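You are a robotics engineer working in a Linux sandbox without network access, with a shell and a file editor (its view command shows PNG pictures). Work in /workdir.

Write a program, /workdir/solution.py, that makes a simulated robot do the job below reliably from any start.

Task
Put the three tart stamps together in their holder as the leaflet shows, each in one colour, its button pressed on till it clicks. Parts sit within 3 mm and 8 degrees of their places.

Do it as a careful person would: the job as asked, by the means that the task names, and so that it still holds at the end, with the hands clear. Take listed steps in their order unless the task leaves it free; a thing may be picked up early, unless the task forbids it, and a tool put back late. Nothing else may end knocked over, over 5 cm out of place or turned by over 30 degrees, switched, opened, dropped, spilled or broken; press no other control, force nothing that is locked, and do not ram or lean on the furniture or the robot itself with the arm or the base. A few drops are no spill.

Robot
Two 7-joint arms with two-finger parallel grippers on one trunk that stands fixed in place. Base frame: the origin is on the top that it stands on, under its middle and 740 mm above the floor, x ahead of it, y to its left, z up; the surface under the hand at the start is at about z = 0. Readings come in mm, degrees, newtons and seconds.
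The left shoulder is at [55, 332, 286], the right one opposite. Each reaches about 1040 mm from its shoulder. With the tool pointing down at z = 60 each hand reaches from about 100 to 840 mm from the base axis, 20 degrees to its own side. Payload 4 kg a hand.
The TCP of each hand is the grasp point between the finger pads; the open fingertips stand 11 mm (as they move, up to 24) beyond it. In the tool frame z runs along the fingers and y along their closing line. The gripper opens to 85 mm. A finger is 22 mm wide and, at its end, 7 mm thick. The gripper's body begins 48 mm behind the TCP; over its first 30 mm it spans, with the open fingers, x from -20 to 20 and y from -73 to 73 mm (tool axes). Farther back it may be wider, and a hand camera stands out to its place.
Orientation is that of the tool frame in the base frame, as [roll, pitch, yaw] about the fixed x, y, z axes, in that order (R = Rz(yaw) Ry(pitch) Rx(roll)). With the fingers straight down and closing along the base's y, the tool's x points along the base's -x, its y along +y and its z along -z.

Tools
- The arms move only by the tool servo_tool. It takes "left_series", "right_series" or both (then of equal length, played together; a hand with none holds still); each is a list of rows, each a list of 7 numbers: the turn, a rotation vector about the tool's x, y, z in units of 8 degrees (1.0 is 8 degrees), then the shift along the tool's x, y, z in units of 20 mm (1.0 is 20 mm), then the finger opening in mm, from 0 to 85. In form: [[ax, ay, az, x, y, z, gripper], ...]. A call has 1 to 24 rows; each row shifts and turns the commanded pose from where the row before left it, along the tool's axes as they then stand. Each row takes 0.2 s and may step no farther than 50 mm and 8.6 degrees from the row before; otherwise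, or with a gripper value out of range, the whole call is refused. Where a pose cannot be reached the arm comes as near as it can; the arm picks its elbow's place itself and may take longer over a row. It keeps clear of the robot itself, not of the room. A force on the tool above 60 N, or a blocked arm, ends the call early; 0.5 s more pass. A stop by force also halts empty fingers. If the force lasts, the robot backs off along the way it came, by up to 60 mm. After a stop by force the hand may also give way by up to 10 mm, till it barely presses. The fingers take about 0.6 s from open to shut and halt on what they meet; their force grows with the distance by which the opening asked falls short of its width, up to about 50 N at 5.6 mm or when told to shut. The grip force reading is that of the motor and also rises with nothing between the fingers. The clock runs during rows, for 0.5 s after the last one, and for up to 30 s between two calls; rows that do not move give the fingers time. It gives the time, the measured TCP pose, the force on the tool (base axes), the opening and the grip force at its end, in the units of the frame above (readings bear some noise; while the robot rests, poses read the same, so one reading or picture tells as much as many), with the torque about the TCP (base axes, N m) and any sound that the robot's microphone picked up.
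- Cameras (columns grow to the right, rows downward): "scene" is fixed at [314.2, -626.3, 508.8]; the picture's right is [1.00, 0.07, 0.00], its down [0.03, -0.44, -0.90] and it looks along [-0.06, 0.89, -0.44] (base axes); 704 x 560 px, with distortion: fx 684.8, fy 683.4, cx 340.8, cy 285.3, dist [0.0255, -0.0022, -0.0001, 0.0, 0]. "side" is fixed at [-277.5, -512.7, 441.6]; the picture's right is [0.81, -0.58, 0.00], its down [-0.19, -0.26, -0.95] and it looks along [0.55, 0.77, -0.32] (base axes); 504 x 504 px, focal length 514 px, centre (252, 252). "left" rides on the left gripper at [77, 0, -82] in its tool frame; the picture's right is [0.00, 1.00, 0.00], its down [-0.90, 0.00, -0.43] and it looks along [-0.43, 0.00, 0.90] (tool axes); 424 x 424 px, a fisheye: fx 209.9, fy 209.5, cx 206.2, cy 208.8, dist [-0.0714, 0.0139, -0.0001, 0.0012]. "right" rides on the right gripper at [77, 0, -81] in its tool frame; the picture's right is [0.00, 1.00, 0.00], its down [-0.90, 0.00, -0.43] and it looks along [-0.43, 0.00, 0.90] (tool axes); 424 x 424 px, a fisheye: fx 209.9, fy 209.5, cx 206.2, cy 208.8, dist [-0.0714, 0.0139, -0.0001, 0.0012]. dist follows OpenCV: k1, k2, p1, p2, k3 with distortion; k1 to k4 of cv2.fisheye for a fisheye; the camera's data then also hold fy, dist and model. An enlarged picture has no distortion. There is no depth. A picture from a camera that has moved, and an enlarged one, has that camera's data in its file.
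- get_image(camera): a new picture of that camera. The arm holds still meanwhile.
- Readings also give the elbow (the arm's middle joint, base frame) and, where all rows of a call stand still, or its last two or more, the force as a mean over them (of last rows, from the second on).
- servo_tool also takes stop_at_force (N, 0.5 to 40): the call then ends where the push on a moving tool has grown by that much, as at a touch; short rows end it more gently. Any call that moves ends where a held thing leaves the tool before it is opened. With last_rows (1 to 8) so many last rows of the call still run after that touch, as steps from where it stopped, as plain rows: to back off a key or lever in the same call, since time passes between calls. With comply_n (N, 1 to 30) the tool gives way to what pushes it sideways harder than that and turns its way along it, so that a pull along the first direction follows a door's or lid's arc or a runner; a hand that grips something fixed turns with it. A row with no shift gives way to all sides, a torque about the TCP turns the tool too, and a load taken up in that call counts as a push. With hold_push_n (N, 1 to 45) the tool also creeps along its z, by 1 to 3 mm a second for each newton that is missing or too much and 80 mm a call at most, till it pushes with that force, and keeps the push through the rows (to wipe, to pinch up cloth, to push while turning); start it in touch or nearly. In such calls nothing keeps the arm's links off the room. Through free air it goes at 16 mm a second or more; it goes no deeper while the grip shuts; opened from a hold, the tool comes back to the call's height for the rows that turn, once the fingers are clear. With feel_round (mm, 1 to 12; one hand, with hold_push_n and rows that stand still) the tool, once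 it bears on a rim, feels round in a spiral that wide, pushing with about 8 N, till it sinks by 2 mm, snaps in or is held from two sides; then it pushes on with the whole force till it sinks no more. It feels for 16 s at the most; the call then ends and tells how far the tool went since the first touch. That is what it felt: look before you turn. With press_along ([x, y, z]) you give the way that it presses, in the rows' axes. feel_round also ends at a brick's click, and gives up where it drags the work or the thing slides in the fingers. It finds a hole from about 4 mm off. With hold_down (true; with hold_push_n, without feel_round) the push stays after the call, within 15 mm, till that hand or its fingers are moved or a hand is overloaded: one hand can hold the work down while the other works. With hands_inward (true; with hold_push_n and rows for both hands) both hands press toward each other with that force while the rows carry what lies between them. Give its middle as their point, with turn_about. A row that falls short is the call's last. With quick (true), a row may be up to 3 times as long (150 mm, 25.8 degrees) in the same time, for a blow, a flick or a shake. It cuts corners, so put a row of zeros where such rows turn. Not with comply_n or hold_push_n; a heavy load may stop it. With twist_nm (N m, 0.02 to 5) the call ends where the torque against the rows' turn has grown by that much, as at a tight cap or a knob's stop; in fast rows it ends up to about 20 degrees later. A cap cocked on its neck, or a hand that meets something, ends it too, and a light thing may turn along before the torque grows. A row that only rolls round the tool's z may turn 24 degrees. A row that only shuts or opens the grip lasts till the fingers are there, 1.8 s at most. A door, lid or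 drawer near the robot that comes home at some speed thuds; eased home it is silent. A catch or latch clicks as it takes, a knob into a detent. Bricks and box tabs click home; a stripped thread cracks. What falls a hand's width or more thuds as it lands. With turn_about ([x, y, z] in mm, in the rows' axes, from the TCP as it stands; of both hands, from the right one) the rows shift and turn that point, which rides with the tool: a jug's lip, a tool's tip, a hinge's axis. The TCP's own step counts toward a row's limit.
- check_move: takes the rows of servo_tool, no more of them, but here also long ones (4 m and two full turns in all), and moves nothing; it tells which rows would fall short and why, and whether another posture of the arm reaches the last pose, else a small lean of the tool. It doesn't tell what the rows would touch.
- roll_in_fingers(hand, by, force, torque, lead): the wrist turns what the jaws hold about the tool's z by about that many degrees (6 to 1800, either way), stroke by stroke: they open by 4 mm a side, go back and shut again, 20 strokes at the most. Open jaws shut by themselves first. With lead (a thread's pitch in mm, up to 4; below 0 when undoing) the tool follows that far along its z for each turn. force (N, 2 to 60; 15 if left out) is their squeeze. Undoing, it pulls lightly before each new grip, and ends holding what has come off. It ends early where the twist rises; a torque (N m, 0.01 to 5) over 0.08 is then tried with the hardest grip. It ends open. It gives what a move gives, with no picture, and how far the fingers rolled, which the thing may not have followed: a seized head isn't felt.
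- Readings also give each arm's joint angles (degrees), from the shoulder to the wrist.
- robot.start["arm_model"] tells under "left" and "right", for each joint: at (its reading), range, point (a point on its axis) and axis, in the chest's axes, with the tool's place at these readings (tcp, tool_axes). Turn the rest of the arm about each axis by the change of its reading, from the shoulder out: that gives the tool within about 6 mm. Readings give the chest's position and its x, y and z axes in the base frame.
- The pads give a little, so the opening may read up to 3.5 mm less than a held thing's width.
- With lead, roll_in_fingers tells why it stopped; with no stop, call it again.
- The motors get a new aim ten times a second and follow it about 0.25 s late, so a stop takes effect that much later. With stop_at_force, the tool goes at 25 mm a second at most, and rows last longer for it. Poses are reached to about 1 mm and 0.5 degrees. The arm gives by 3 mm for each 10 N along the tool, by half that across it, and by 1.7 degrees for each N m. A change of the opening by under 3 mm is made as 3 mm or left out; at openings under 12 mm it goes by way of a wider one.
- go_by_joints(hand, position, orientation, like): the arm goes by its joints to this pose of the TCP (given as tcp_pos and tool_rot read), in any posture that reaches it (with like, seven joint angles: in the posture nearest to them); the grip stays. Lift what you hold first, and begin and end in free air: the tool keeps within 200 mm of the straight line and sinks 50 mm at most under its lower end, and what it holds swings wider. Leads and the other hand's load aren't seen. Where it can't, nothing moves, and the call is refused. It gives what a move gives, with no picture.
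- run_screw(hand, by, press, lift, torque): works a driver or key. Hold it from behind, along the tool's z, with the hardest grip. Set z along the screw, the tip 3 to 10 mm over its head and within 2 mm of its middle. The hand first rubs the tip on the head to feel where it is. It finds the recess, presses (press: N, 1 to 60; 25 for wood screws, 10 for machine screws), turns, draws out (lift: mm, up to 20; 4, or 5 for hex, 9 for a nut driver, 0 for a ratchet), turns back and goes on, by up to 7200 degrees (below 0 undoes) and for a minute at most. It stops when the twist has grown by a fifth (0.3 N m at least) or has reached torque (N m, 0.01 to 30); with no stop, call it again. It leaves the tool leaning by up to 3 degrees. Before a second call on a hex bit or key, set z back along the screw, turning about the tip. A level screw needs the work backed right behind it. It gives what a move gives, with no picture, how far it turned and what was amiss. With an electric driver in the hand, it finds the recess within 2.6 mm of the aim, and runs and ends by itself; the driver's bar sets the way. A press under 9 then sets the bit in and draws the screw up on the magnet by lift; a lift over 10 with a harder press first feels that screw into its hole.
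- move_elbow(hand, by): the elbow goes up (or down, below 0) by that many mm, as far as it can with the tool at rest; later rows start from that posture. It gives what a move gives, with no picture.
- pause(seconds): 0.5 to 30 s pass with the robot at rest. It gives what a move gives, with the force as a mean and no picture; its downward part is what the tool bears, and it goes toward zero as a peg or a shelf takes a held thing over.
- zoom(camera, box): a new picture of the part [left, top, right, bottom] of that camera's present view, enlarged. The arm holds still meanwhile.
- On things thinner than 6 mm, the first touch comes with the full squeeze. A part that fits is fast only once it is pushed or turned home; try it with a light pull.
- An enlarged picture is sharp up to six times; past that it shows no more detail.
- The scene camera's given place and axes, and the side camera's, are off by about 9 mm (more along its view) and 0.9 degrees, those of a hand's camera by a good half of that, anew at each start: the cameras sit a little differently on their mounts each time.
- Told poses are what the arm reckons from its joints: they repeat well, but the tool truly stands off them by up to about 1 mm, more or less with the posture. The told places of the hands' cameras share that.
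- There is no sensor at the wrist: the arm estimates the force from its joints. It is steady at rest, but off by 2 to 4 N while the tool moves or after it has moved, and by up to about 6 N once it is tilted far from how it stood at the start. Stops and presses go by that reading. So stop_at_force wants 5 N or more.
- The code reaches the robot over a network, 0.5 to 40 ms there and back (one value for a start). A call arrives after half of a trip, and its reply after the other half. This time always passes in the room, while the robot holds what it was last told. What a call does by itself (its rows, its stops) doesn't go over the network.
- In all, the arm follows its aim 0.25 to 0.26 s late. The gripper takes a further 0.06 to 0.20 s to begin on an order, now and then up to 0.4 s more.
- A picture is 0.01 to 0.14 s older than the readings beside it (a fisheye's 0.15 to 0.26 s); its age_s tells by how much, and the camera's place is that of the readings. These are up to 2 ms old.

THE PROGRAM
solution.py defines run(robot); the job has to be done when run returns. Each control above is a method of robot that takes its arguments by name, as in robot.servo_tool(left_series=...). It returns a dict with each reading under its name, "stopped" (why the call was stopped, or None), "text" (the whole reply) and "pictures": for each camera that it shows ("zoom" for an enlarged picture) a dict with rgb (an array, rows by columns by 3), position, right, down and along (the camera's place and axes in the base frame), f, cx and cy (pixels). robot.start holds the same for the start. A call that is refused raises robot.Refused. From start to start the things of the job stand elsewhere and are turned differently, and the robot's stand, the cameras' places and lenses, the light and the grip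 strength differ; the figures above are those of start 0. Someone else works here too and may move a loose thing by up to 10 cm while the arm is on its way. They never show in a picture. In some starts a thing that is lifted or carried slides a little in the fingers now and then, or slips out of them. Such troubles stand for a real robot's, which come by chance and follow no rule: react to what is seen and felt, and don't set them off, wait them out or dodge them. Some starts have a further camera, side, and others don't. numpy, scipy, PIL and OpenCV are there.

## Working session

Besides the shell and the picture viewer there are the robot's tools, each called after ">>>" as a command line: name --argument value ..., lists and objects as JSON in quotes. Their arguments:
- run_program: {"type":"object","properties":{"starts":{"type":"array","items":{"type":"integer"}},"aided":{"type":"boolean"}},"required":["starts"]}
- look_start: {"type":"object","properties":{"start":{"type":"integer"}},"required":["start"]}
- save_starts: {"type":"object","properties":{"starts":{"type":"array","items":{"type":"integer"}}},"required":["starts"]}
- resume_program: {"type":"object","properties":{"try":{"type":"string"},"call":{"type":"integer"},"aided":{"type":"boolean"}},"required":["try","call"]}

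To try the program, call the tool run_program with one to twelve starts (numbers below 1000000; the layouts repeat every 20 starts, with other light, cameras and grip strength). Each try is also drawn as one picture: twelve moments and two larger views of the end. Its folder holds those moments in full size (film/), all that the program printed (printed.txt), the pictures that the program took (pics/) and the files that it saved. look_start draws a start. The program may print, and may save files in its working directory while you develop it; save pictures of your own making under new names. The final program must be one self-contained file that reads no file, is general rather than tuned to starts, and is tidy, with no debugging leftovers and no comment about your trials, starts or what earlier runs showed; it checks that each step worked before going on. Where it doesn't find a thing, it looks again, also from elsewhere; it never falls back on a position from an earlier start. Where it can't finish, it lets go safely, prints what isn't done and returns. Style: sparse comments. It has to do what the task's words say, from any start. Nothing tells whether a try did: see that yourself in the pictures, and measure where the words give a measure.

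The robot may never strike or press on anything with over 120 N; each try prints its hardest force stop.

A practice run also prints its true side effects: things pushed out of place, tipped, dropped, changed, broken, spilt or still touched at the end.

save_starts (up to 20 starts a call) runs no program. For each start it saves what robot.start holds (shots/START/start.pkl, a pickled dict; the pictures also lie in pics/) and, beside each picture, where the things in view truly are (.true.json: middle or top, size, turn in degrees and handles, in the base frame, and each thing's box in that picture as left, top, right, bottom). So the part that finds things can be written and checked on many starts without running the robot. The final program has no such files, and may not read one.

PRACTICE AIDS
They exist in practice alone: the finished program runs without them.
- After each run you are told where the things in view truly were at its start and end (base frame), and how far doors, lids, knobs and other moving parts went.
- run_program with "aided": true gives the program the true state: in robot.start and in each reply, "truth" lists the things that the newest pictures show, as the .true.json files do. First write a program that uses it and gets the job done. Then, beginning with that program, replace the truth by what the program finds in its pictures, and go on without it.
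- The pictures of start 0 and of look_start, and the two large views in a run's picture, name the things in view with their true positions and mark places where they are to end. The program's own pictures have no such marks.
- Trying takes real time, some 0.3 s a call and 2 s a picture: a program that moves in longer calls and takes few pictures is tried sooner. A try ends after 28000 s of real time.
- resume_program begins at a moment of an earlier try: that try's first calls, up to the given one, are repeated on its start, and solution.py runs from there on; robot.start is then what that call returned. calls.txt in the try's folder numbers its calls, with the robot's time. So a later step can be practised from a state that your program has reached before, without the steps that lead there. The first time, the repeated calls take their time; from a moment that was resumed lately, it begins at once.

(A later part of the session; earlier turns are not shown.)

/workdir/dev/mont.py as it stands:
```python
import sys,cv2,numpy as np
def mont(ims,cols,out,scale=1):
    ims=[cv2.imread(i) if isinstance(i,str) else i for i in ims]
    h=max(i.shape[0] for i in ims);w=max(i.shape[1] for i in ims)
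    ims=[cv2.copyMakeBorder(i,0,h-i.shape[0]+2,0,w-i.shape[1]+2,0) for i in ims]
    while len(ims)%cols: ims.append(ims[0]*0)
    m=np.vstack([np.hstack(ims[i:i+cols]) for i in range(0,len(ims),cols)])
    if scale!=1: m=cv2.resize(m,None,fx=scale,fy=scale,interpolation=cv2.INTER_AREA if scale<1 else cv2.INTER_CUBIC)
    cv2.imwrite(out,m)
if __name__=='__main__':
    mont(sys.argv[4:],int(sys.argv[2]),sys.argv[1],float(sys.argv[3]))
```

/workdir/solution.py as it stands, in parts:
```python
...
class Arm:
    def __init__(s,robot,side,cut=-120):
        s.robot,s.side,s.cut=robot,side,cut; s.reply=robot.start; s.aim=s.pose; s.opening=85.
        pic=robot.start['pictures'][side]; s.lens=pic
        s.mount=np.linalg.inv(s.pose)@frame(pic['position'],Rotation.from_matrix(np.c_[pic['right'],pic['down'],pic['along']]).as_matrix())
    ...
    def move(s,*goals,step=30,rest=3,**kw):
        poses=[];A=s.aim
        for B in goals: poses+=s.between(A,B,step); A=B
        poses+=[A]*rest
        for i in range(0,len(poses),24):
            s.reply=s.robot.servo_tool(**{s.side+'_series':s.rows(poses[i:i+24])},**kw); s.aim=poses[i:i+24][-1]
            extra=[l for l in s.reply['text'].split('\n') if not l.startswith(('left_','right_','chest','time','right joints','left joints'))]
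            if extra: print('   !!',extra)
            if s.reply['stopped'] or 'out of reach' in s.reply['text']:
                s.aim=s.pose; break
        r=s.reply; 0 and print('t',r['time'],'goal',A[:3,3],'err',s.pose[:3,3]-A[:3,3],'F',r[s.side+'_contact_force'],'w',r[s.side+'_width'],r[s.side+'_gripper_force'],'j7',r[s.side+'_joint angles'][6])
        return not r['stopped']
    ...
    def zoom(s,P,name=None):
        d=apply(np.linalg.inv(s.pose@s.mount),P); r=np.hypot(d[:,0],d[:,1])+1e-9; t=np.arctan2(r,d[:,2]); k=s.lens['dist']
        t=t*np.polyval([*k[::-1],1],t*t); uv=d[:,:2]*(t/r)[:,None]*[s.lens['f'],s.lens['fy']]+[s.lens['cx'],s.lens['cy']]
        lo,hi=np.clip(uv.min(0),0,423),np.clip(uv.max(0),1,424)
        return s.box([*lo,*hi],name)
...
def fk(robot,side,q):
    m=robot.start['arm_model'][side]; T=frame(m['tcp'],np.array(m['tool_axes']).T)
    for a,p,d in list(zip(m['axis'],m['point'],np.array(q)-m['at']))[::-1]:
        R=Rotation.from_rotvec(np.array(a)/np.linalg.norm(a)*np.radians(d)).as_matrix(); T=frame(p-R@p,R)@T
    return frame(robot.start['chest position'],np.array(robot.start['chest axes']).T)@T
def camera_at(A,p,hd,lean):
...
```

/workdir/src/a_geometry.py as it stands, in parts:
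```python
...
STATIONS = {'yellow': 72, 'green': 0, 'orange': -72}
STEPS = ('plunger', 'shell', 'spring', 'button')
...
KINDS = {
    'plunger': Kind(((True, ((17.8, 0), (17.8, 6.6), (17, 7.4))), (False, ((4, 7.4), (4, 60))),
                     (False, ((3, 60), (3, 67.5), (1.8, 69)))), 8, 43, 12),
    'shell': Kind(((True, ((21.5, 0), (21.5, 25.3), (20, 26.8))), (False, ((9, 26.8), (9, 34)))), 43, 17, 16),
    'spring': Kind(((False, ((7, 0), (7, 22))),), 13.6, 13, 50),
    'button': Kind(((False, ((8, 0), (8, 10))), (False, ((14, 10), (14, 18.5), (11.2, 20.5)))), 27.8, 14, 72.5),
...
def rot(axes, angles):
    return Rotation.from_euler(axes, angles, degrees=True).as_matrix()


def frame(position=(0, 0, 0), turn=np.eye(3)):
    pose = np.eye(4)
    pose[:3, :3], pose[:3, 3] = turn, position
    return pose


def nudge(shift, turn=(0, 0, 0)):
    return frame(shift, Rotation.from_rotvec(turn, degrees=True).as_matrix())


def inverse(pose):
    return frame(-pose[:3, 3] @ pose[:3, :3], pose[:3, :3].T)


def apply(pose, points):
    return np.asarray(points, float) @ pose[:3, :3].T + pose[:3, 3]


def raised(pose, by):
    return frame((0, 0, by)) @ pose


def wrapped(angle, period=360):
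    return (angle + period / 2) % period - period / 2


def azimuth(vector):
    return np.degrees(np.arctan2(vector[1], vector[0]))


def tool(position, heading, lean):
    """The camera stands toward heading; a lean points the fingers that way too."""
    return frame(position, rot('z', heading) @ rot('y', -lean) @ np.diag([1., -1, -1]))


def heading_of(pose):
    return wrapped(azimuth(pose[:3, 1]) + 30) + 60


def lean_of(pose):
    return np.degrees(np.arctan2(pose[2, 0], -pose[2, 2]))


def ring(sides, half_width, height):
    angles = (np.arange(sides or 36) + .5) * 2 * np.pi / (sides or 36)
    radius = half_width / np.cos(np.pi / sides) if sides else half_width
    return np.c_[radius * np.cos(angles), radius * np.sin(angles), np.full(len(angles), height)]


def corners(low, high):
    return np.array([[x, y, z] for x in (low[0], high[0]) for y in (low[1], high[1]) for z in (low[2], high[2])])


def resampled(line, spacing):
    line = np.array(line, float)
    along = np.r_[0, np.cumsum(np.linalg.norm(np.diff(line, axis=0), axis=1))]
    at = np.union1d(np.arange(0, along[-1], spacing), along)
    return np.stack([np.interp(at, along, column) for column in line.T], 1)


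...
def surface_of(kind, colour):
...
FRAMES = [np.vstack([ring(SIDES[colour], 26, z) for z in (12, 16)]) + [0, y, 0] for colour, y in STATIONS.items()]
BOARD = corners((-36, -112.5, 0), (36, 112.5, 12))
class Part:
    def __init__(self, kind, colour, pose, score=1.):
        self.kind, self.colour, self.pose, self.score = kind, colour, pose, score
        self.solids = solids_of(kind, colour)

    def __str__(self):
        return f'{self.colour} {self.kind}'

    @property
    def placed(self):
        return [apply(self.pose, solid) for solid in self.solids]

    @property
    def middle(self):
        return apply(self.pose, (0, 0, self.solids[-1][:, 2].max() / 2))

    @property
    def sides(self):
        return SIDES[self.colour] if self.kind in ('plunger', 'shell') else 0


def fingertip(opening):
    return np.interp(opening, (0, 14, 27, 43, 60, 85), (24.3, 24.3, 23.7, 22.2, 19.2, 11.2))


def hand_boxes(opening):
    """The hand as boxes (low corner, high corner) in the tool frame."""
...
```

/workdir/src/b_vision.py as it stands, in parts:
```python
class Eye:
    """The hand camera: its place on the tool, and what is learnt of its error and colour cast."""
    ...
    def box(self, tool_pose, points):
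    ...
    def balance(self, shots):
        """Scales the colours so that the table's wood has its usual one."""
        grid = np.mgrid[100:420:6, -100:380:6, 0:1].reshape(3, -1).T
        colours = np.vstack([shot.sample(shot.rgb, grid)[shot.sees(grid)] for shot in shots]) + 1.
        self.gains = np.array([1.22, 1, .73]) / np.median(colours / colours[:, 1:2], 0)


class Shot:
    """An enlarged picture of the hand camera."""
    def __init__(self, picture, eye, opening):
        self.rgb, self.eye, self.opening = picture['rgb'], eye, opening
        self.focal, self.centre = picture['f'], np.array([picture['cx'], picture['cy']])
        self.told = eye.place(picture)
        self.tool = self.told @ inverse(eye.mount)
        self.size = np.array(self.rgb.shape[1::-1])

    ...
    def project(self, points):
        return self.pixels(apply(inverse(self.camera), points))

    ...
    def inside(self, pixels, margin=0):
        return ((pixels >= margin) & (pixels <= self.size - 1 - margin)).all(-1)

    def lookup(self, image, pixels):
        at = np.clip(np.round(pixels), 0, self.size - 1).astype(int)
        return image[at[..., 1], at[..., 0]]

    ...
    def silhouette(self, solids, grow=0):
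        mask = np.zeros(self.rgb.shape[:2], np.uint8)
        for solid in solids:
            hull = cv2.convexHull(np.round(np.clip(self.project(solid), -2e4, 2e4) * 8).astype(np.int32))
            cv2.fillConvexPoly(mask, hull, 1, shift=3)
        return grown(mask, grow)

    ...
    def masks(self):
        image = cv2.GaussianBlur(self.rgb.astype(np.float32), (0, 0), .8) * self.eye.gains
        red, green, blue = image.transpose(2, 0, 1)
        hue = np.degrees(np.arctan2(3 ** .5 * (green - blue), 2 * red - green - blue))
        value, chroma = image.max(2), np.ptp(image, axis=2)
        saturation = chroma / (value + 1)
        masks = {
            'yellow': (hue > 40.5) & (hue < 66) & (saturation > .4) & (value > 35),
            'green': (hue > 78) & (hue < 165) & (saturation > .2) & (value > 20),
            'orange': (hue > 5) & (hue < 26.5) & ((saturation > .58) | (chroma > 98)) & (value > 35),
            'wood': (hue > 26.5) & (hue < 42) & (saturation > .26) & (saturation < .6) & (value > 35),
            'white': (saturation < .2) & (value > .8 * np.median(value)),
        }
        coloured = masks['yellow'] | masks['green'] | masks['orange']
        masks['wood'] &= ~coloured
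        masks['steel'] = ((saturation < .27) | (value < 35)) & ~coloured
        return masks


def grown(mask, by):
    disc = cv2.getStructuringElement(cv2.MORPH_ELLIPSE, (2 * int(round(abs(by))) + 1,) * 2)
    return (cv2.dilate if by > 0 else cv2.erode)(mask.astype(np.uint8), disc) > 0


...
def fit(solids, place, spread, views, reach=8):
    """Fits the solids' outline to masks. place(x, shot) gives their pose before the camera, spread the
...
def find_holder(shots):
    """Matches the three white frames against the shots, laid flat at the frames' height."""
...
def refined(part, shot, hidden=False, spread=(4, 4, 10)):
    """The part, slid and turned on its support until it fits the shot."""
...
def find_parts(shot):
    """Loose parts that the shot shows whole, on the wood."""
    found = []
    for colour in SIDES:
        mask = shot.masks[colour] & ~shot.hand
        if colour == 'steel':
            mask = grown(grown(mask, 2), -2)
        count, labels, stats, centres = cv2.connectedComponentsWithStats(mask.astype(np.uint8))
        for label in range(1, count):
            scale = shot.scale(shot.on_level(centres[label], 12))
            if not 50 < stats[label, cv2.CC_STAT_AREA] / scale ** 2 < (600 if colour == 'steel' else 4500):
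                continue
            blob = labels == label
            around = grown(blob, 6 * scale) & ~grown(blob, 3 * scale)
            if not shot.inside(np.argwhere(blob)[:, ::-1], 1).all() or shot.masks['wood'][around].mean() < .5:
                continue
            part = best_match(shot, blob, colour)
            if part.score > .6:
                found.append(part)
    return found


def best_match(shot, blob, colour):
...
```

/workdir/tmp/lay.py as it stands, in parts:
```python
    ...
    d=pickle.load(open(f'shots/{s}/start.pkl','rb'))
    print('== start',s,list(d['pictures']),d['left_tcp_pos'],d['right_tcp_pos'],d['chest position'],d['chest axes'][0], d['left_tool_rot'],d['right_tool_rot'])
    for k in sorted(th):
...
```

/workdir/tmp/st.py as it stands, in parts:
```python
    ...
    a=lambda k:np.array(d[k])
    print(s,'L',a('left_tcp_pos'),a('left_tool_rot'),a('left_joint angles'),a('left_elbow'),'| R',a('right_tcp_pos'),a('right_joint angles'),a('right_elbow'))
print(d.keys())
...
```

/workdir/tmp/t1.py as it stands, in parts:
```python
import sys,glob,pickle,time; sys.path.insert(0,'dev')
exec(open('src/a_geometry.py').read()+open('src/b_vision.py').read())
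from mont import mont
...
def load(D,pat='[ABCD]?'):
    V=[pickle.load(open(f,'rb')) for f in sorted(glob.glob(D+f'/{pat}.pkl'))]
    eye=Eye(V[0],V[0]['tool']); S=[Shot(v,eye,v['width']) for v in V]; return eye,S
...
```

View /workdir/tmp/a.png

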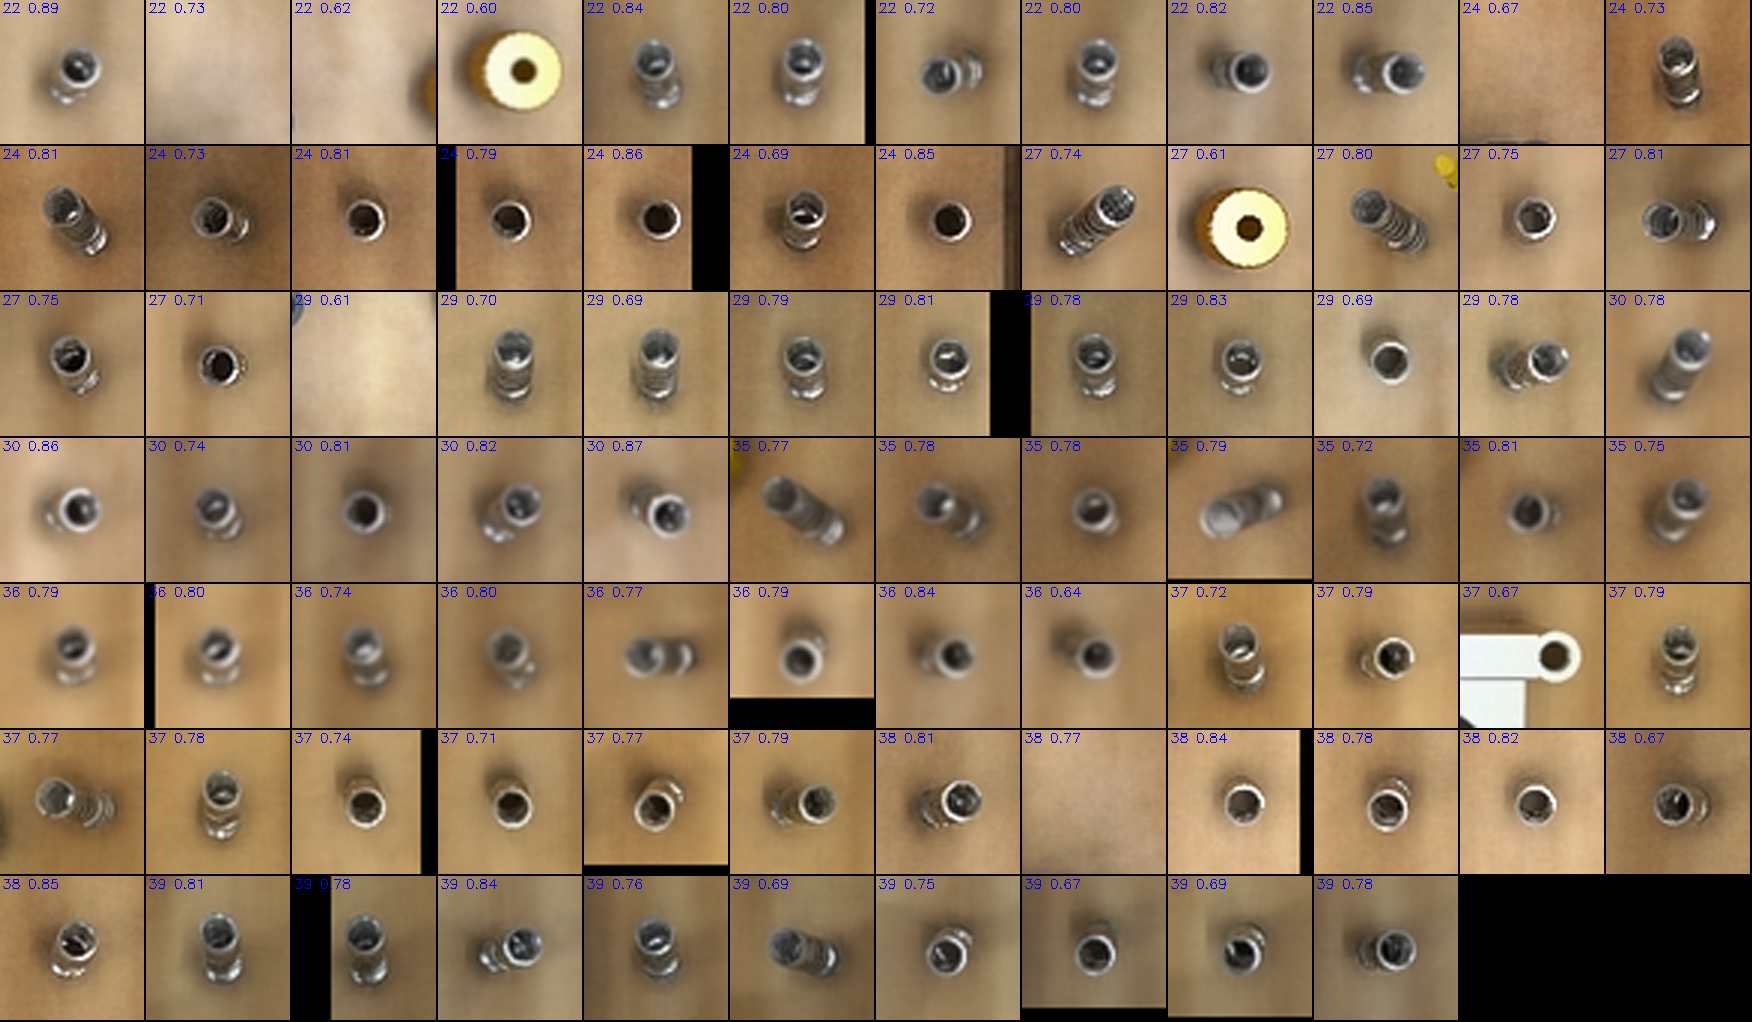

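```bash
cd /workdir && python3 - <<'E'
s=open('src/b_vision.py').read()
s=s.replace("""        masks['wood'] &= ~coloured
""","""        glare = (hue > 24) & (hue < 44) & (saturation > .16) & (value > 1.15 * np.median(value))
        masks['wood'] = (masks['wood'] | glare) & ~coloured
""")
s=s.replace("""            part = best_match(shot, blob, colour)
""","""            brightness = shot.rgb[..., 0]
            wood = np.median(brightness[around])
            if colour == 'steel' and (np.percentile(brightness[blob], 20) > .8 * wood
                                      or np.median(brightness[blob]) > 1.05 * wood):
                continue
            part = best_match(shot, blob, colour)
""")
s+='''

def calibrate(eye, holder, shots):
    """Finds the camera's error and the holder's pose together, from several views of its frames."""
    def poses(x):
        return eye.error @ nudge(x[:3], x[3:6]), holder @ nudge((x[6], x[7], 0), (0, 0, x[8]))

    def place(x, shot):
        error, pose = poses(x)
        return inverse(shot.told @ error) @ pose

    views = [(shot, filled_in(shot.masks['white'] & shot.silhouette([apply(holder, BOARD)], 30)), shot.hand)
             for shot in shots]
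    x, score = fit(FRAMES, place, (4, 4, 4, .6, .6, .6, 10, 10, 3), views, 30)
    eye.error, holder = poses(x)
    return holder, score


def filled_in(mask):
    rims = cv2.findContours(mask.astype(np.uint8), cv2.RETR_EXTERNAL, cv2.CHAIN_APPROX_SIMPLE)[0]
    return cv2.fillPoly(np.zeros(mask.shape, np.uint8), rims, 1) > 0


def find_clutter(shots, known):
    """Points on whatever stands on the table besides the known solids: space is free where wood shows through it."""
    levels = np.r_[2:62:8, 70:430:20]
    grid = np.mgrid[-180:780:8, -420:680:8].transpose(1, 2, 0)
    clear = [grown(shot.masks['wood'] | shot.silhouette(known, 6), 1) & ~grown(shot.hand, 3) for shot in shots]
    solid = np.ones(grid.shape[:2], bool)
    points = []
    for level in levels:
        spots = np.c_[grid[solid], np.full(solid.sum(), level)]
        free = np.zeros(len(spots), bool)
        for shot, mask in zip(shots, clear):
            pixels = shot.project(spots)
            free |= shot.inside(pixels) & shot.lookup(mask, pixels)
        solid[solid] = ~free
        skin = solid & ~grown(solid, -1)
        points.append(np.c_[grid[skin], np.full(skin.sum(), level + 4)])
    return np.vstack(points)
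'''
open('src/b_vision.py','w').write(s)
E
cat > src/c_arm.py <<'E'


class Trouble(Exception):
    """A step did not work; the job goes on from a fresh look."""


class Arm:
    """The right arm. aim is the pose last commanded, from which the next rows start."""

    def __init__(self, robot):
        self.robot, self.reading = robot, robot.start
        self.aim, self.opening = self.pose, 85.
        self.eye = Eye(robot.start['pictures']['right'], self.pose)
        self.shoulder = np.add(robot.start['chest position'], robot.start['arm_model']['right']['point'][1])

    @property
    def pose(self):
        return frame(self.reading['right_tcp_pos'], rot('xyz', self.reading['right_tool_rot']))

    @property
    def width(self):
        return self.reading['right_width']

    @property
    def force(self):
        return np.array(self.reading['right_contact_force'])

    def rows(self, poses):
        steps = [inverse(before) @ after for before, after in zip([self.aim, *poses], poses)]
        return [[*(Rotation.from_matrix(step[:3, :3]).as_rotvec(degrees=True) / 8).tolist(),
                 *(step[:3, 3] / 20).tolist(), float(self.opening)] for step in steps]

    def reaches(self, goals):
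        try:
            reply = self.robot.check_move(right_series=self.rows(path([self.aim, *goals], 1000, 60)))
        except self.robot.Refused:
            return False
        return 'fall short' not in reply['text']

    def play(self, poses, **options):
        self.reading = self.robot.servo_tool(right_series=self.rows(poses), **options)
        self.aim = poses[-1]

    def move(self, *goals, step=35, rest=0):
        poses = path([self.aim, *goals], step, 8)
        poses += [poses[-1] if poses else self.aim] * rest
        for first in range(0, len(poses), 24):
            self.play(poses[first:first + 24])
            if self.reading['stopped'] or 'out of reach' in self.reading['text']:
                self.aim = self.pose
                raise Trouble(self.reading['stopped'] or 'a pose was out of reach')

    def settle(self, goal, point, step=12):
        """Goes to goal and corrects what is left of the error at point, which is in the tool frame."""
        self.move(goal, step=step, rest=3)
        for _ in range(3):
            miss = apply(goal, point) - apply(self.pose, point)
            if np.hypot(*miss[:2]) < .35 and abs(miss[2]) < .8:
                break
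            self.aim = frame(-miss) @ goal
            self.move(goal, rest=3)

    def lower(self, goal, step=4, force=8):
        """Goes down to goal until something is felt, and tells whether it was."""
        poses = path([self.aim, goal], step, 8)
        for first in range(0, len(poses), 24):
            self.play(poses[first:first + 24], stop_at_force=force)
            if self.reading['stopped']:
                self.aim = raised(goal, self.pose[2, 3] - goal[2, 3])
                return True
        return False

    def grip(self, opening):
        self.opening = min(opening, 85.)
        self.move(rest=4)

    def shoot(self, points):
        reply = self.robot.zoom(camera='right', box=self.eye.box(self.pose, points))
        return Shot(reply['pictures']['zoom'], self.eye, self.width)

    def strain(self, pose):
        """How awkward a pose is for the arm; infinite where it is not worth trying."""
        wrist = apply(pose, (0, 0, -310)) - self.shoulder
        reach, turn = np.linalg.norm(wrist), abs(wrapped(heading_of(pose) - azimuth(wrist)))
        if not 250 < reach < 718 or turn > 125:
            return np.inf
        dip = np.arccos((314 ** 2 + reach ** 2 - 420 ** 2) / (2 * 314 * reach)) - np.arcsin(wrist[2] / reach)
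        forearm = rot('z', azimuth(wrist)) @ (np.cos(dip), 0, -np.sin(dip))
        bend = np.degrees(np.arccos(forearm @ pose[:3, 2]))
        if bend > 114:
            return np.inf
        return max(0, reach - 660) / 3 + max(0, turn - 70) / 4 + max(0, bend - 95) + max(0, 25 - bend)


def path(goals, step, turn):
    """Poses from goal to goal, turning the way round that keeps the wrist within its range."""
    poses = []
    for start, end in zip(goals, goals[1:]):
        first, last = heading_of(start), heading_of(end)
        base = rot('z', -first) @ start[:3, :3]
        rest = Rotation.from_matrix(base.T @ rot('z', -last) @ end[:3, :3]).as_rotvec(degrees=True)
        shift = end[:3, 3] - start[:3, 3]
        count = int(np.ceil(max(np.linalg.norm(shift) / step, (abs(last - first) + np.linalg.norm(rest)) / turn) - 1e-6))
        for share in np.arange(1, count + 1) / max(count, 1):
            poses.append(frame(start[:3, 3] + share * shift, rot('z', first + share * (last - first)) @ base)
                         @ nudge((0, 0, 0), share * rest))
    return poses


def park_left(robot):
    """Raises the left arm over its own base, clear of the work and of the wall beside it."""
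    model = robot.start['arm_model']['left']
    chest = frame(robot.start['chest position'], np.transpose(robot.start['chest axes']))
    for posture in ((0, -15, 0, 65, 0, 35), (0, -5, 0, 75, 0, 45), (0, 0, 0, 50, 0, 20)):
        angles = [*posture, model['at'][6]]
        pose = frame(model['tcp'], np.transpose(model['tool_axes']))
        for axis, point, change in list(zip(model['axis'], model['point'], np.subtract(angles, model['at'])))[::-1]:
            pose = nudge(point, np.multiply(axis, change)) @ frame(np.negative(point)) @ pose
        pose = chest @ pose
        try:
            reply = robot.go_by_joints(hand='left', position=pose[:3, 3].tolist(), like=angles, orientation=Rotation
                                       .from_matrix(pose[:3, :3]).as_euler('xyz', degrees=True).tolist())
        except robot.Refused:
            continue
        if not reply['stopped']:
            return True
    return False
E
cat > src/d_job.py <<'E'


SAFE_HEIGHT = 104
SURVEYS = (((200, -150, 90), (420, 20, 90), (400, 320, 90), (220, 200, 90)),
           ((260, -60, 50), (380, 150, 50), (260, 280, 70), (180, 120, 130), (380, -160, 110)))
HOVER = {'plunger': 9, 'shell': 48, 'spring': 35, 'button': 13}


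def clearance(pose, boxes, cloud):
    """The least distance from boxes that ride with the tool to the cloud, up to 20 mm."""
    points = apply(inverse(pose), cloud)
    points = points[((points > boxes.min((0, 1)) - 20) & (points < boxes.max((0, 1)) + 20)).all(1)][:, None]
    gaps = np.maximum(np.maximum(boxes[:, 0] - points, points - boxes[:, 1]), 0)
    return np.sqrt((gaps ** 2).sum(2).min(initial=400))


def lowest(pose, boxes):
    return pose[2, 3] + (boxes * pose[2, :3]).min(1).sum(1).min()


def aloft(pose, boxes):
    return raised(pose, max(0, SAFE_HEIGHT - lowest(pose, boxes)))


def viewpoint(pose, point, boxes):
    """A pose turned like pose from which the camera sees point past the fingers and their load."""
    for distance in range(0, 400, 5):
        view = frame(point, pose[:3, :3]) @ frame(-np.array([35, 0, 115]) - distance * np.array([-.21, 0, .98]))
        if lowest(view, boxes) >= SAFE_HEIGHT:
            break
    return view


def laden(part, in_hand):
    """The boxes of the hand and of the part that it holds."""
    points = apply(in_hand, np.vstack(part.solids))
    return np.concatenate([hand_boxes(KINDS[part.kind].width), [[points.min(0), points.max(0)]]])


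def disc(centre, radius, heights):
    return np.vstack([ring(0, radius, height) for height in heights]) + centre * (1, 1, 0)


def grasp_pose(part, heading, lean):
    kind = KINDS[part.kind]
    point = apply(part.pose, (0, 0, kind.grip_height))
    angle = np.radians(lean)
    depth = min(10, (point[2] - 3.5 - 11 * abs(np.sin(angle))) / np.cos(angle))
    return tool(point, heading, lean) @ frame((0, 0, depth - fingertip(kind.width)))


class Job:
    def __init__(self, robot):
        self.arm = Arm(robot)
        self.holder = None
        self.loose = []
        self.stamps = {colour: [] for colour in STATIONS}
        self.clutter = np.zeros((0, 3))
        self.held = None

    # What is where

    def seat(self, kind, colour):
        return self.holder @ frame((0, STATIONS[colour], KINDS[kind].seat))

    def parts(self):
        return self.loose + [part for stamp in self.stamps.values() for part in stamp]

    def cloud(self, without=None):
        board = np.mgrid[-36:37:6, -112:113:7, 12:13].reshape(3, -1).T
        rims = [resampled([*loop, loop[0]], 5) for loop in (solid[len(solid) // 2:] for solid in FRAMES)]
        parts = [apply(part.pose, surface_of(part.kind, part.colour)) for part in self.parts() if part is not without]
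        return np.vstack([self.clutter, apply(self.holder, np.vstack([board, *rims])), *parts])

    def note(self, found):
        """Takes newly seen parts into the list of loose ones, the best sighting of each."""
        placed = {str(part) for stamp in self.stamps.values() for part in stamp if part.kind != 'spring'}
        for part in sorted(found, key=lambda part: part.score):
            if str(part) not in placed:
                self.loose = [old for old in self.loose if np.linalg.norm(old.middle - part.middle) > 16
                              and (str(old) != str(part) or part.kind == 'spring')] + [part]

    def look_round(self, stations):
        arm, shots = self.arm, []
        arm.opening = 85.
        for x, y, heading in stations:
            pose = tool((0, 0, 0), heading, 25)
            pose = frame((x, y, 430) - (pose @ arm.eye.mount)[:3, 3]) @ pose
            self.go_high(pose)
            for left in (-15, -315):
                tile = corners((-110, left, 0), (240, left + 330, 0)) @ rot('z', heading).T + (x, y, 0)
                shots.append(arm.shoot(tile))
        return shots

    def go_high(self, pose):
        arm = self.arm
        if self.holder is not None and arm.aim[2, 3] < 280:
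            self.travel(tool(apply(self.holder, (0, 0, 300)), heading_of(pose), 10))
        arm.move(raised(arm.aim, max(0, 300 - arm.aim[2, 3])), pose, rest=3)

    def get_bearings(self):
        arm, shots = self.arm, []
        for stations in SURVEYS:
            shots += self.look_round(stations)
            arm.eye.balance(shots)
            shots = [shot.again() for shot in shots]
            holder = find_holder(shots)
            if holder is not None:
                break
        else:
            raise Trouble('the holder was not found')
        views = []
        for heading, lean, height in ((100, 22, 190), (160, 0, 150), (70, -12, 170), (10, 18, 140), (-20, 0, 210)):
            arm.move(tool(apply(holder, (0, 0, height)), heading, lean) @ frame((-30, 0, 0)), rest=3)
            views.append(arm.shoot(apply(holder, BOARD)))
        for _ in range(2):
            holder, score = calibrate(arm.eye, holder, [view.again() for view in views])
        if score < .6:
            raise Trouble('the holder could not be measured')
        self.holder = holder
        self.take_stock([shot.again() for shot in shots])

    def take_stock(self, shots):
        self.loose = []
        self.note([part for shot in shots for part in find_parts(shot)])
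        known = [apply(self.holder, BOARD)] + [solid for part in self.parts() for solid in part.placed]
        self.clutter = find_clutter(shots, known)

    # Moving about

    def routes(self, start, goal, boxes):
        """Ways from start to goal that pass over the parts and keep clear of tall things."""
        tall = self.clutter[self.clutter[:, 2] > SAFE_HEIGHT - 20]
        ends = aloft(start, boxes), aloft(goal, boxes)
        hub = [aloft(frame(apply(self.holder, (0, 0, 150)), end[:3, :3]), boxes) for end in ends]
        needed = min(12, *(clearance(end, boxes, tall) - 1 for end in ends))
        for between in ([], hub[:1], hub[1:], hub):
            way = [ends[0], *between, ends[1]]
            if all(clearance(pose, boxes, tall) > needed for pose in path(way, 20, 10)):
                yield [*way, goal]

    def boxes(self):
        return laden(*self.held) if self.held else hand_boxes(self.arm.opening)

    def travel(self, goal):
        for route in self.routes(self.arm.aim, goal, self.boxes()):
            if self.arm.reaches(route):
                self.arm.move(route[0], step=20)
                return self.arm.move(*route[1:], rest=3)
        raise Trouble('there is no free way for the hand')

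    def cost(self, pose, kind, cloud):
        """How awkward it is to open or shut the fingers on a part at pose."""
        strain = self.arm.strain(pose) + self.arm.strain(raised(pose, 90)) / 2
        boxes = hand_boxes(KINDS[kind].width + 13)
        if strain == np.inf or lowest(pose, boxes[6:]) < 10:
            return np.inf
        gap = clearance(pose, boxes, cloud)
        return strain + 150 / (gap - 1.5) if gap > 2 else np.inf

    def placings(self, part, in_hand, seat):
        for yaw in np.arange(0, 360, 360 / (part.sides or 18)):
            yield seat @ frame(turn=rot('z', yaw)) @ inverse(in_hand)

    def plan(self, part, seat):
        """The tool's poses for taking the part and for setting it on seat."""
        arm, cloud = self.arm, self.cloud(without=part)
        empty = hand_boxes(KINDS[part.kind].width + 14)
        flats = part.sides if part.kind == 'shell' else 24
        options = []
        for lean in (0, 10, 20, 30, 40, 50, 58, -10, -20, -30):
            known = {}
            for heading in azimuth(part.pose[:3, 1]) * (flats < 24) + 90 * (flats == 6) * 0 + np.arange(flats) * 360 / flats:
                grasp = grasp_pose(part, heading, lean)
                cost = self.cost(grasp, part.kind, cloud) + (abs(lean - 5) / 12) ** 2 * 2
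                if cost == np.inf:
                    continue
                for place in self.placings(part, inverse(grasp) @ part.pose, seat):
                    key = round(heading_of(place) / 8)
                    if key not in known:
                        known[key] = self.cost(place, part.kind, cloud)
                    options.append((cost + known[key] + abs(heading_of(place) - heading_of(grasp)) / 30, grasp, place))
        refused = []
        for cost, grasp, place in sorted(options, key=lambda option: option[0]):
            if cost == np.inf or len(refused) > 60:
                break
            if any(np.allclose(pose, grasp) or np.allclose(pose, place, atol=.15, rtol=.02) for pose in refused):
                continue
            full = laden(part, inverse(grasp) @ part.pose)
            look, aim = viewpoint(grasp, part.middle, empty), viewpoint(place, seat[:3, 3], full)
            fetch = [*next(self.routes(arm.aim, look, empty), []), aloft(grasp, empty), grasp]
            bring = [*next(self.routes(grasp, aim, full), []), aloft(place, full), place]
            if len(fetch) < 3 or clearance(look, empty, cloud) < 5 or not arm.reaches(fetch):
                refused.append(grasp)
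            elif len(bring) < 3 or clearance(aim, full, self.clutter) < 5 or not arm.reaches(fetch + bring):
                refused.append(place)
            else:
                return grasp, place
        raise Trouble(f'the {part} cannot be reached')

    # Taking and placing

    def inspect(self, part):
        """The part as it lies now, from the present viewpoint, or None."""
        arm = self.arm
        shot = arm.shoot(disc(part.middle, 30 + KINDS[part.kind].width / 2, (0, 2 * part.middle[2])))
        found = [other for other in find_parts(shot) if str(other) == str(part)]
        seen = refined(found[0] if found else part, shot)
        self.loose.remove(part)
        if seen.score > .55:
            self.note([seen])
            return seen
        self.note(find_parts(arm.shoot(disc(part.middle, 140, (0,)))))

    def take(self, part, seat):
        """Picks the part up. Gives the tool's pose for placing it, or None if it was not where expected."""
        arm, width = self.arm, KINDS[part.kind].width
        grasp, place = self.plan(part, seat)
        arm.opening = width + 14
        self.travel(viewpoint(grasp, part.middle, self.boxes()))
        seen = self.inspect(part)
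        if seen is None or np.linalg.norm(seen.middle - part.middle) > 6:
            return None
        heading = heading_of(grasp)
        if seen.kind == 'shell' and seen.sides:
            heading += wrapped(azimuth(seen.pose[:3, 1]) - heading, 360 / seen.sides)
        grasp = grasp_pose(seen, heading, lean_of(grasp))
        point = apply(inverse(grasp), apply(seen.pose, (0, 0, KINDS[part.kind].grip_height)))
        arm.move(aloft(grasp, self.boxes()), step=20)
        if arm.lower(raised(grasp, 2)):
            raise Trouble(f'the fingers met something beside the {part}')
        arm.settle(grasp, point)
        in_hand = inverse(arm.pose) @ seen.pose
        in_hand = frame((0, -apply(in_hand, (0, 0, KINDS[part.kind].grip_height))[1], 0)) @ in_hand
        arm.grip(0)
        self.loose.remove(seen)
        if abs(arm.width - width) > 2.5:
            raise Trouble(f'the grip on the {part} reads {arm.width:.1f} mm')
        self.held = seen, in_hand
        return place

    def check_hold(self):
        """Measures how the part sits in the fingers."""
        arm, (part, in_hand) = self.arm, self.held
        if abs(arm.width - KINDS[part.kind].width) > 2.5:
            raise Trouble(f'the {part} slipped from the fingers')
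        now = Part(part.kind, part.colour, arm.pose @ in_hand)
        shot = arm.shoot(np.vstack([points + way for points in now.placed for way in 5 * np.r_[np.eye(3), -np.eye(3)]]))
        if part.kind == 'spring':
            return
        pivot = frame(apply(in_hand, (0, 0, KINDS[part.kind].grip_height)))

        def pose(x):
            return pivot @ nudge(x[:3], (0, x[3], 0)) @ inverse(pivot) @ in_hand @ nudge((0, 0, 0), (0, 0, x[4]))

        x, score = fit(part.solids, lambda x, shot: inverse(shot.camera) @ shot.tool @ pose(x), (2, 1, 2, 3, 4),
                       [(shot, shot.masks[part.colour], shot.hand)], 20)
        print('    hold', x.round(2), round(score, 2))
        if score > .6:
            self.held = part, pose(x)

    def sight(self, colour):
        """The station's pose as the camera sees it now, taken from what is already there."""
        arm, stamp = self.arm, self.stamps[colour]
        station = self.holder @ frame((0, STATIONS[colour], 0))
        shot = arm.shoot(np.vstack([disc(station[:3, 3], 38, (12, 45)), disc(station[:3, 3], 10, (95,))]))
        hidden = shot.hand
        if self.held:
            hidden = hidden | shot.silhouette([apply(shot.tool @ self.held[1], solid) for solid in self.held[0].solids], 8)
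        if stamp:
            solids = [apply(frame((0, 0, KINDS[part.kind].seat)), solid) for part in stamp if part.kind != 'spring'
                      for solid in part.solids]
            mask = shot.masks[colour]
        else:
            solids = [FRAMES[list(STATIONS).index(colour)] - (0, STATIONS[colour], 0)]
            mask = filled_in(shot.masks['white'])
        x, score = fit(solids, lambda x, shot: inverse(shot.camera) @ station @ nudge((x[0], x[1], 0), (0, 0, x[2])),
                       (1.5, 1.5, 2), [(shot, mask, hidden)], 12)
        print('    sight', x.round(2), round(score, 2))
        return station @ nudge((x[0], x[1], 0), (0, 0, x[2])), score

    def put(self, colour, place):
        arm, part = self.arm, self.held[0]
        kind = KINDS[part.kind]
        self.travel(viewpoint(place, self.seat(part.kind, colour)[:3, 3], self.boxes()))
        self.check_hold()
        station, score = self.sight(colour)
        in_hand = self.held[1]
        seat = station @ frame((0, 0, kind.seat))
        yaw = azimuth((inverse(seat) @ place @ in_hand)[:3, 0])
        if part.sides:
            yaw -= wrapped(yaw, 360 / part.sides)
        seat = seat @ frame(turn=rot('z', yaw))
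        place = seat @ inverse(in_hand)
        arm.move(aloft(place, self.boxes()), step=15)
        arm.settle(raised(place, HOVER[part.kind]), in_hand[:3, 3])
        touched = HOVER[part.kind] > 20 and arm.lower(raised(place, 9), 2)
        touched = touched or arm.lower(raised(place, -3), 1)
        height = (arm.pose @ in_hand)[2, 3] - kind.seat
        print('    touch', touched, round(height, 2), (arm.pose @ in_hand)[:2, 3] - seat[:2, 3], arm.force)
        if part.kind == 'button':
            self.press(place, in_hand[:3, 3])
        arm.grip(kind.width + 13)
        self.held = None
        self.stamps[colour].append(Part(part.kind, part.colour, seat))
        arm.move(aloft(raised(arm.aim, 30), self.boxes()), step=10)
        self.travel(viewpoint(arm.aim, seat[:3, 3], self.boxes()))
        self.sight(colour)

    def press(self, place, point):
        """Presses straight down, making up for the arm's sideways give, until the button snaps."""
        arm, start, rest = self.arm, self.arm.aim, self.arm.force
        snapped = False
        while not snapped and arm.force[2] < 52 and arm.aim[2, 3] > place[2, 3] - 36:
            drift = apply(place, point) - apply(arm.pose, point) + .15 * (arm.force - rest)
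            arm.play([frame((*np.clip(.8 * drift[:2], -1.5, 1.5), -3)) @ arm.aim] * 3)
            snapped = 'snap' in arm.reading['text'] or 'click' in arm.reading['text']
            print('      press', (apply(arm.pose, point) - apply(place, point)).round(1), arm.force, snapped)
        arm.move(raised(start, arm.pose[2, 3] - start[2, 3]), step=6, rest=2)
        return snapped

    def recover(self):
        arm = self.arm
        self.held = None
        arm.grip(arm.width + 14)
        arm.move(aloft(arm.aim, self.boxes()), step=15)

    def do(self, kind, colour):
        searches = 0
        for _ in range(8):
            wanted = [part for part in self.loose if part.kind == kind and part.colour in (colour, 'steel')]
            try:
                if not wanted:
                    self.take_stock(self.look_round(SURVEYS[searches % 2]))
                    searches += 1
                    if searches > 2:
                        break
                    continue
                place = self.take(max(wanted, key=lambda part: part.score), self.seat(kind, colour))
                if place is not None:
                    return self.put(colour, place)
            except Trouble as trouble:
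                print(f'{colour} {kind}: {trouble}')
                self.recover()
                self.loose = [part for part in self.loose if part not in wanted]
        raise Trouble(f'the {colour} {kind} is not in place')


def run(robot):
    park_left(robot)
    job = Job(robot)
    try:
        job.get_bearings()
        for kind in STEPS:
            for colour in STATIONS:
                job.do(kind, colour)
    except Trouble as trouble:
        print('Not done:', trouble)
    job.go_high(tool((280, 0, 320), 90, 10))
E
python3 - <<'E'
s=open('/workdir/src/b_vision.py').read()
s=s.replace("""        self.rgb, self.eye, self.opening = picture['rgb'], eye, opening
""","""        self.picture, self.rgb, self.eye, self.opening = picture, picture['rgb'], eye, opening
""")
s=s.replace("""    @property
    def camera(self):""","""    def again(self):
        \"\"\"The same shot, read anew with what the eye has learnt since.\"\"\"
        return Shot(self.picture, self.eye, self.opening)

    @property
    def camera(self):""")
open('/workdir/src/b_vision.py','w').write(s)
E
cat > dev/tail.py <<'E'


# ---- development tail ----
import pickle, sys, time as _time
np.set_printoptions(precision=2, suppress=True, linewidth=170)
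_log = open('log.txt', 'w')
_print = print
def print(*a, **k):
    _print(*a, **k, file=_log); _log.flush()
    if not str(a[0]).startswith(' '): _print(*a, **k)
_count = [0]; _calls = [0]; _truth = {}
def _wrap(cls, name, after):
    old = getattr(cls, name)
    def new(self, *a, **k):
        out = old(self, *a, **k); after(self, out, *a, **k); return out
    setattr(cls, name, new)
class _Robot:
    def __init__(s, r): s._r = r; s.start = r.start; s.Refused = r.Refused; s.last = r.start
    def __getattr__(s, n):
        def call(**k):
            _calls[0] += 1
            out = getattr(s._r, n)(**k); s.last = out
            if n == 'check_move':
                if 'fall short' in out['text']: print('      check:', out['text'][:170].replace('\n', ' '))
            elif n != 'zoom':
                extra = [l for l in out['text'].split('\n') if not l.startswith(('left_', 'right_', 'chest', 'time', 'right joints', 'left joints', 'hardest', 'stops so', 'truth'))]
                if extra: print('      !! call', _calls[0], out.get('time'), str(extra)[:260])
                if out['right_elbow'][2] < 380: print('      !! low elbow', out['right_elbow'], out['right_joint angles'])
            for t in out.get('truth') or []:
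                if 'stamp' not in t['name'] or 'leaflet' in t['name']: continue
                key = t['name']; v = (t['centre'], t['yaw'], t['tilt'])
                old = _truth.setdefault(key, [])
                if v not in old:
                    if len(old) >= (3 if 'spring' in key else 1): print('      truth', _count[0], key, *v)
                    old.append(v)
            return out
        return call
def _shot(arm, shot, points):
    who = sys._getframe(2).f_code.co_name; job = _JOB[0]
    name = '%03d_%s' % (_count[0], who); _count[0] += 1
    P = lambda p: (p.kind, p.colour, p.pose)
    d = dict(picture=shot.picture, opening=shot.opening, mount=arm.eye.mount, error=arm.eye.error, gains=arm.eye.gains, holder=job.holder, call=_calls[0],
             loose=[P(p) for p in job.loose], stamps={c: [P(p) for p in s] for c, s in job.stamps.items()}, held=job.held and (P(job.held[0]), job.held[1]), truth=arm.robot.last.get('truth'))
    pickle.dump(d, open(name + '.pkl', 'wb'))
_wrap(Arm, 'shoot', _shot)
_JOB = [None]
_wrap(Job, '__init__', lambda job, out, robot: _JOB.__setitem__(0, job))
_wrap(Job, 'take_stock', lambda job, out, shots: print('  stock', [(str(p), p.pose[:2, 3].round().tolist(), round(float(p.score), 2)) for p in job.loose], len(job.clutter)))
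_wrap(Job, 'get_bearings', lambda job, out: print('  holder', job.holder[:2, 3], round(azimuth(job.holder[:3, 0]), 2), 'eye', job.arm.eye.error[:3, 3], Rotation.from_matrix(job.arm.eye.error[:3, :3]).as_rotvec(degrees=True)))
_wrap(Job, 'plan', lambda job, out, part, seat: print(f'  == {part} call {_calls[0]} shot {_count[0]} at', part.pose[:2, 3], 'heading %.0f -> %.0f lean %.0f -> %.0f' % (heading_of(out[0]), heading_of(out[1]), lean_of(out[0]), lean_of(out[1]))))
_wrap(Job, 'inspect', lambda job, out, part: print('    inspect', out and (out.pose[:2, 3], round(azimuth(out.pose[:3, 0]), 1), round(out.score, 2))))
_wrap(Arm, 'settle', lambda arm, out, goal, point, **k: print('    settle', apply(arm.pose, point) - apply(goal, point), 'call', _calls[0]))
_run = run
def run(robot):
    t = _time.time()
    _run(_Robot(robot))
    print('real s', round(_time.time() - t), 'calls', _calls[0], 'shots', _count[0])
E
cat > build.sh <<'E'
#!/bin/sh
cd /workdir && cat src/a_geometry.py src/b_vision.py src/c_arm.py src/d_job.py > clean.py && cp clean.py solution.py
[ "$1" = clean ] || cat dev/tail.py >> solution.py
python3 -c "import ast;ast.parse(open('/workdir/solution.py').read())"
E
chmod +x build.sh && ./build.sh && cat > tmp/t2.py <<'E'
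import sys; sys.path.insert(0,'tmp')
from t1 import *
ims=[]
for st in [22,24,30,35,37,39]:
    D=f'runs/010_start{st}'; eye,S=load(D); eye.balance(S); H=find_holder(S)
    H,sc=calibrate(eye,H,S); S=[s.again() for s in S]
    P=[p for s in S for p in find_parts(s)]
    t=time.time(); C=find_clutter(S,[apply(H,BOARD)]+[q for p in P for q in p.placed]); print(st,sc,len(C),time.time()-t,sum(p.kind=='spring' for p in P))
    im=np.full((500,580,3),255,np.uint8)
    for x,y,z in C[np.argsort(C[:,2])]:
        c=cv2.applyColorMap(np.uint8([[min(255,np.sqrt(z/430)*255)]]),cv2.COLORMAP_JET)[0,0].tolist(); cv2.circle(im,(int((700-y)/2),int((800-x)/2)),2,c,-1)
    for p in P: cv2.circle(im,(int((700-p.pose[1,3])/2),int((800-p.pose[0,3])/2)),5,(0,0,0),1)
    ims.append(im)
mont(ims,3,'tmp/a.png')
E
python3 tmp/t2.py
```

```text
22 0.9986541049798116 22841 0.2165052890777588 7
24 0.9851851851851852 29599 0.12163186073303223 8
30 0.978494623655914 20148 0.13274812698364258 6
35 0.9878731343283582 22370 0.1943199634552002 6
37 0.9931192660550459 24271 0.14468860626220703 9
39 0.9770580296896086 21953 0.1370840072631836 9
```

View /workdir/tmp/a.png

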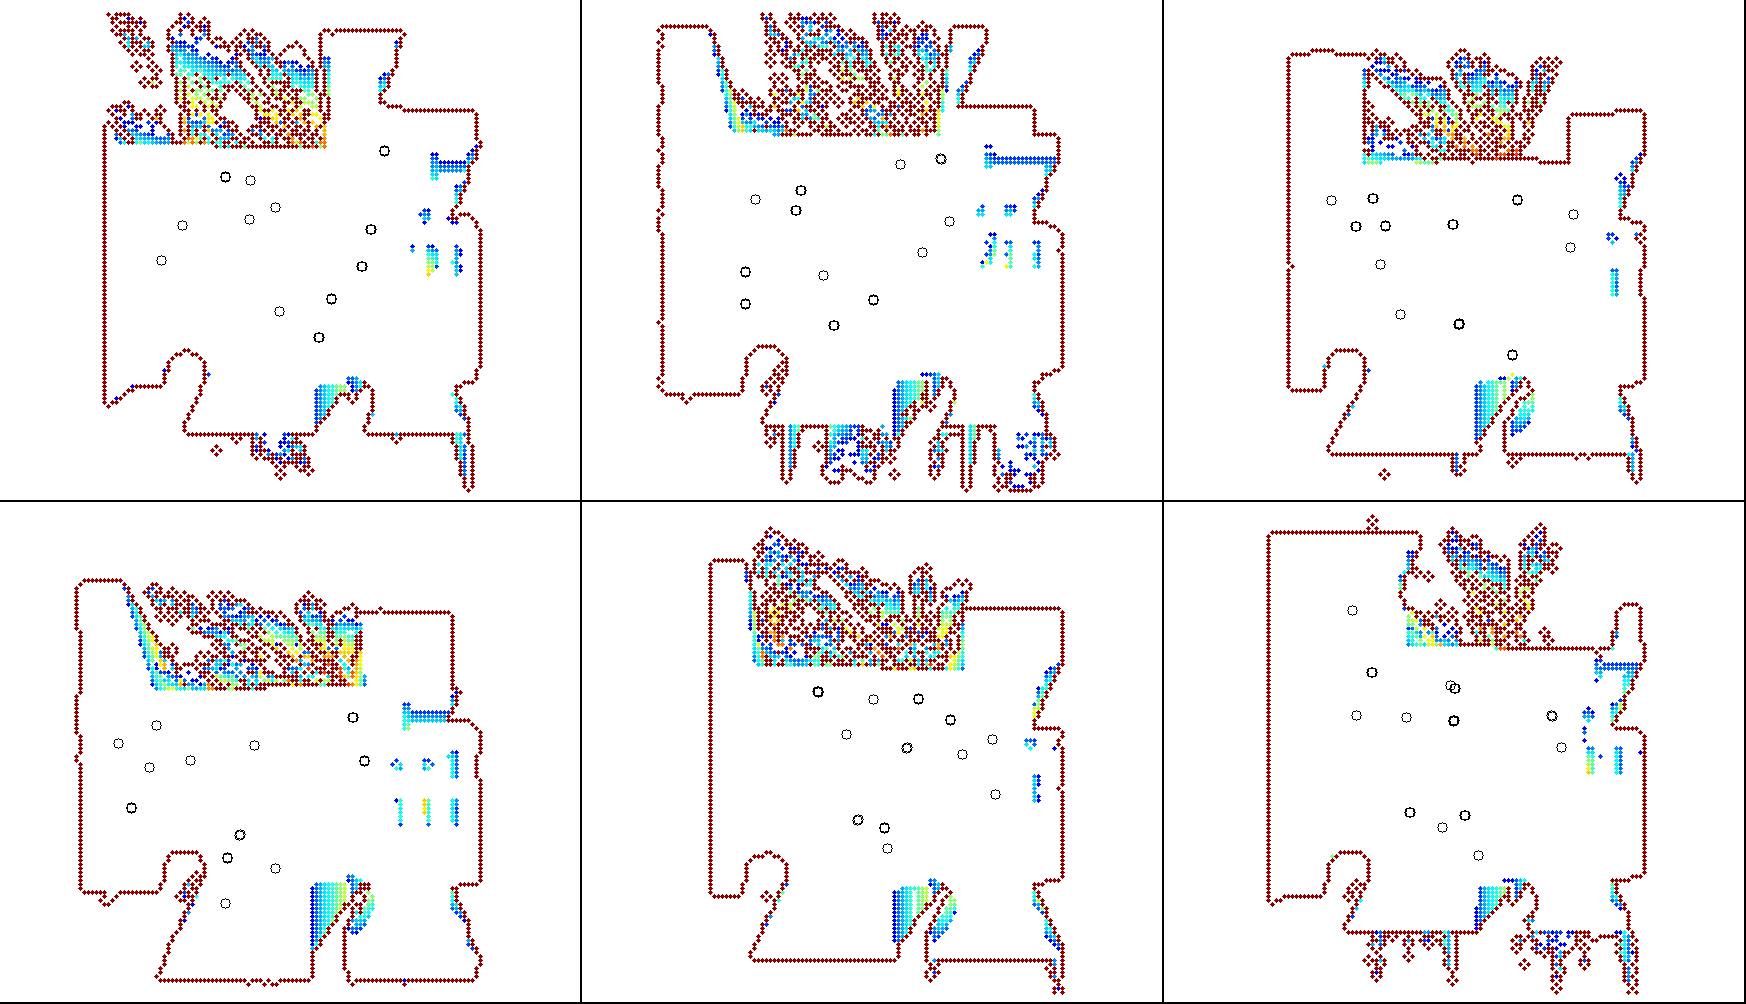

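```bash
cd /workdir && python3 - <<'E'
s=open('src/b_vision.py').read()
s=s.replace("""    clear = [grown(shot.masks['wood'] | shot.silhouette(known, 6), 1) & ~grown(shot.hand, 3) for shot in shots]
""","""    clear = []
    for shot in shots:
        mask = grown((shot.masks['wood'] | shot.silhouette(known, 6)) & ~grown(shot.hand, 3), -3)
        _, labels, stats, _ = cv2.connectedComponentsWithStats(mask.astype(np.uint8))
        clear.append(grown(mask & (stats[labels, cv2.CC_STAT_AREA] > 5000), 4))
""")
open('src/b_vision.py','w').write(s)
s=open('src/d_job.py').read()
s=s.replace("""        self.clutter = find_clutter(shots, known)
""","""        self.clutter = np.vstack([find_clutter(shots, known), MAST_BRACKET])
""")
s=s.replace("""HOVER =""","""MAST_BRACKET = np.mgrid[0:73:8, -30:31:10, 76:113:12].reshape(3, -1).T
HOVER =""")
s=s.replace("azimuth(part.pose[:3, 1]) * (flats < 24) + 90 * (flats == 6) * 0 + np","azimuth(part.pose[:3, 1]) * (flats < 24) + np")
open('src/d_job.py','w').write(s)
E
./build.sh; python3 - <<'E'
import sys; sys.path.insert(0,'/workdir/tmp')
import os; os.chdir('/workdir')
from t1 import *
ims=[]
for st in [22,24,30,35]:
    D=f'runs/010_start{st}'; eye,S=load(D); eye.balance(S); H=find_holder(S)
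    H,sc=calibrate(eye,H,S); S=[s.again() for s in S]
    s=S[0]; im=cv2.resize(s.rgb[...,::-1],None,fx=2,fy=2)
    for z,c in((76,(0,255,0)),(112,(0,0,255))):
        q=s.project(np.array([[0,-30,z],[72,-30,z],[72,30,z],[0,30,z]]))*2; cv2.polylines(im,[q.astype(np.int32)],False,c,1)
    ims.append(im[100:500,:400])
mont(ims,4,'tmp/a.png')
E
```

```text
(no output)
```

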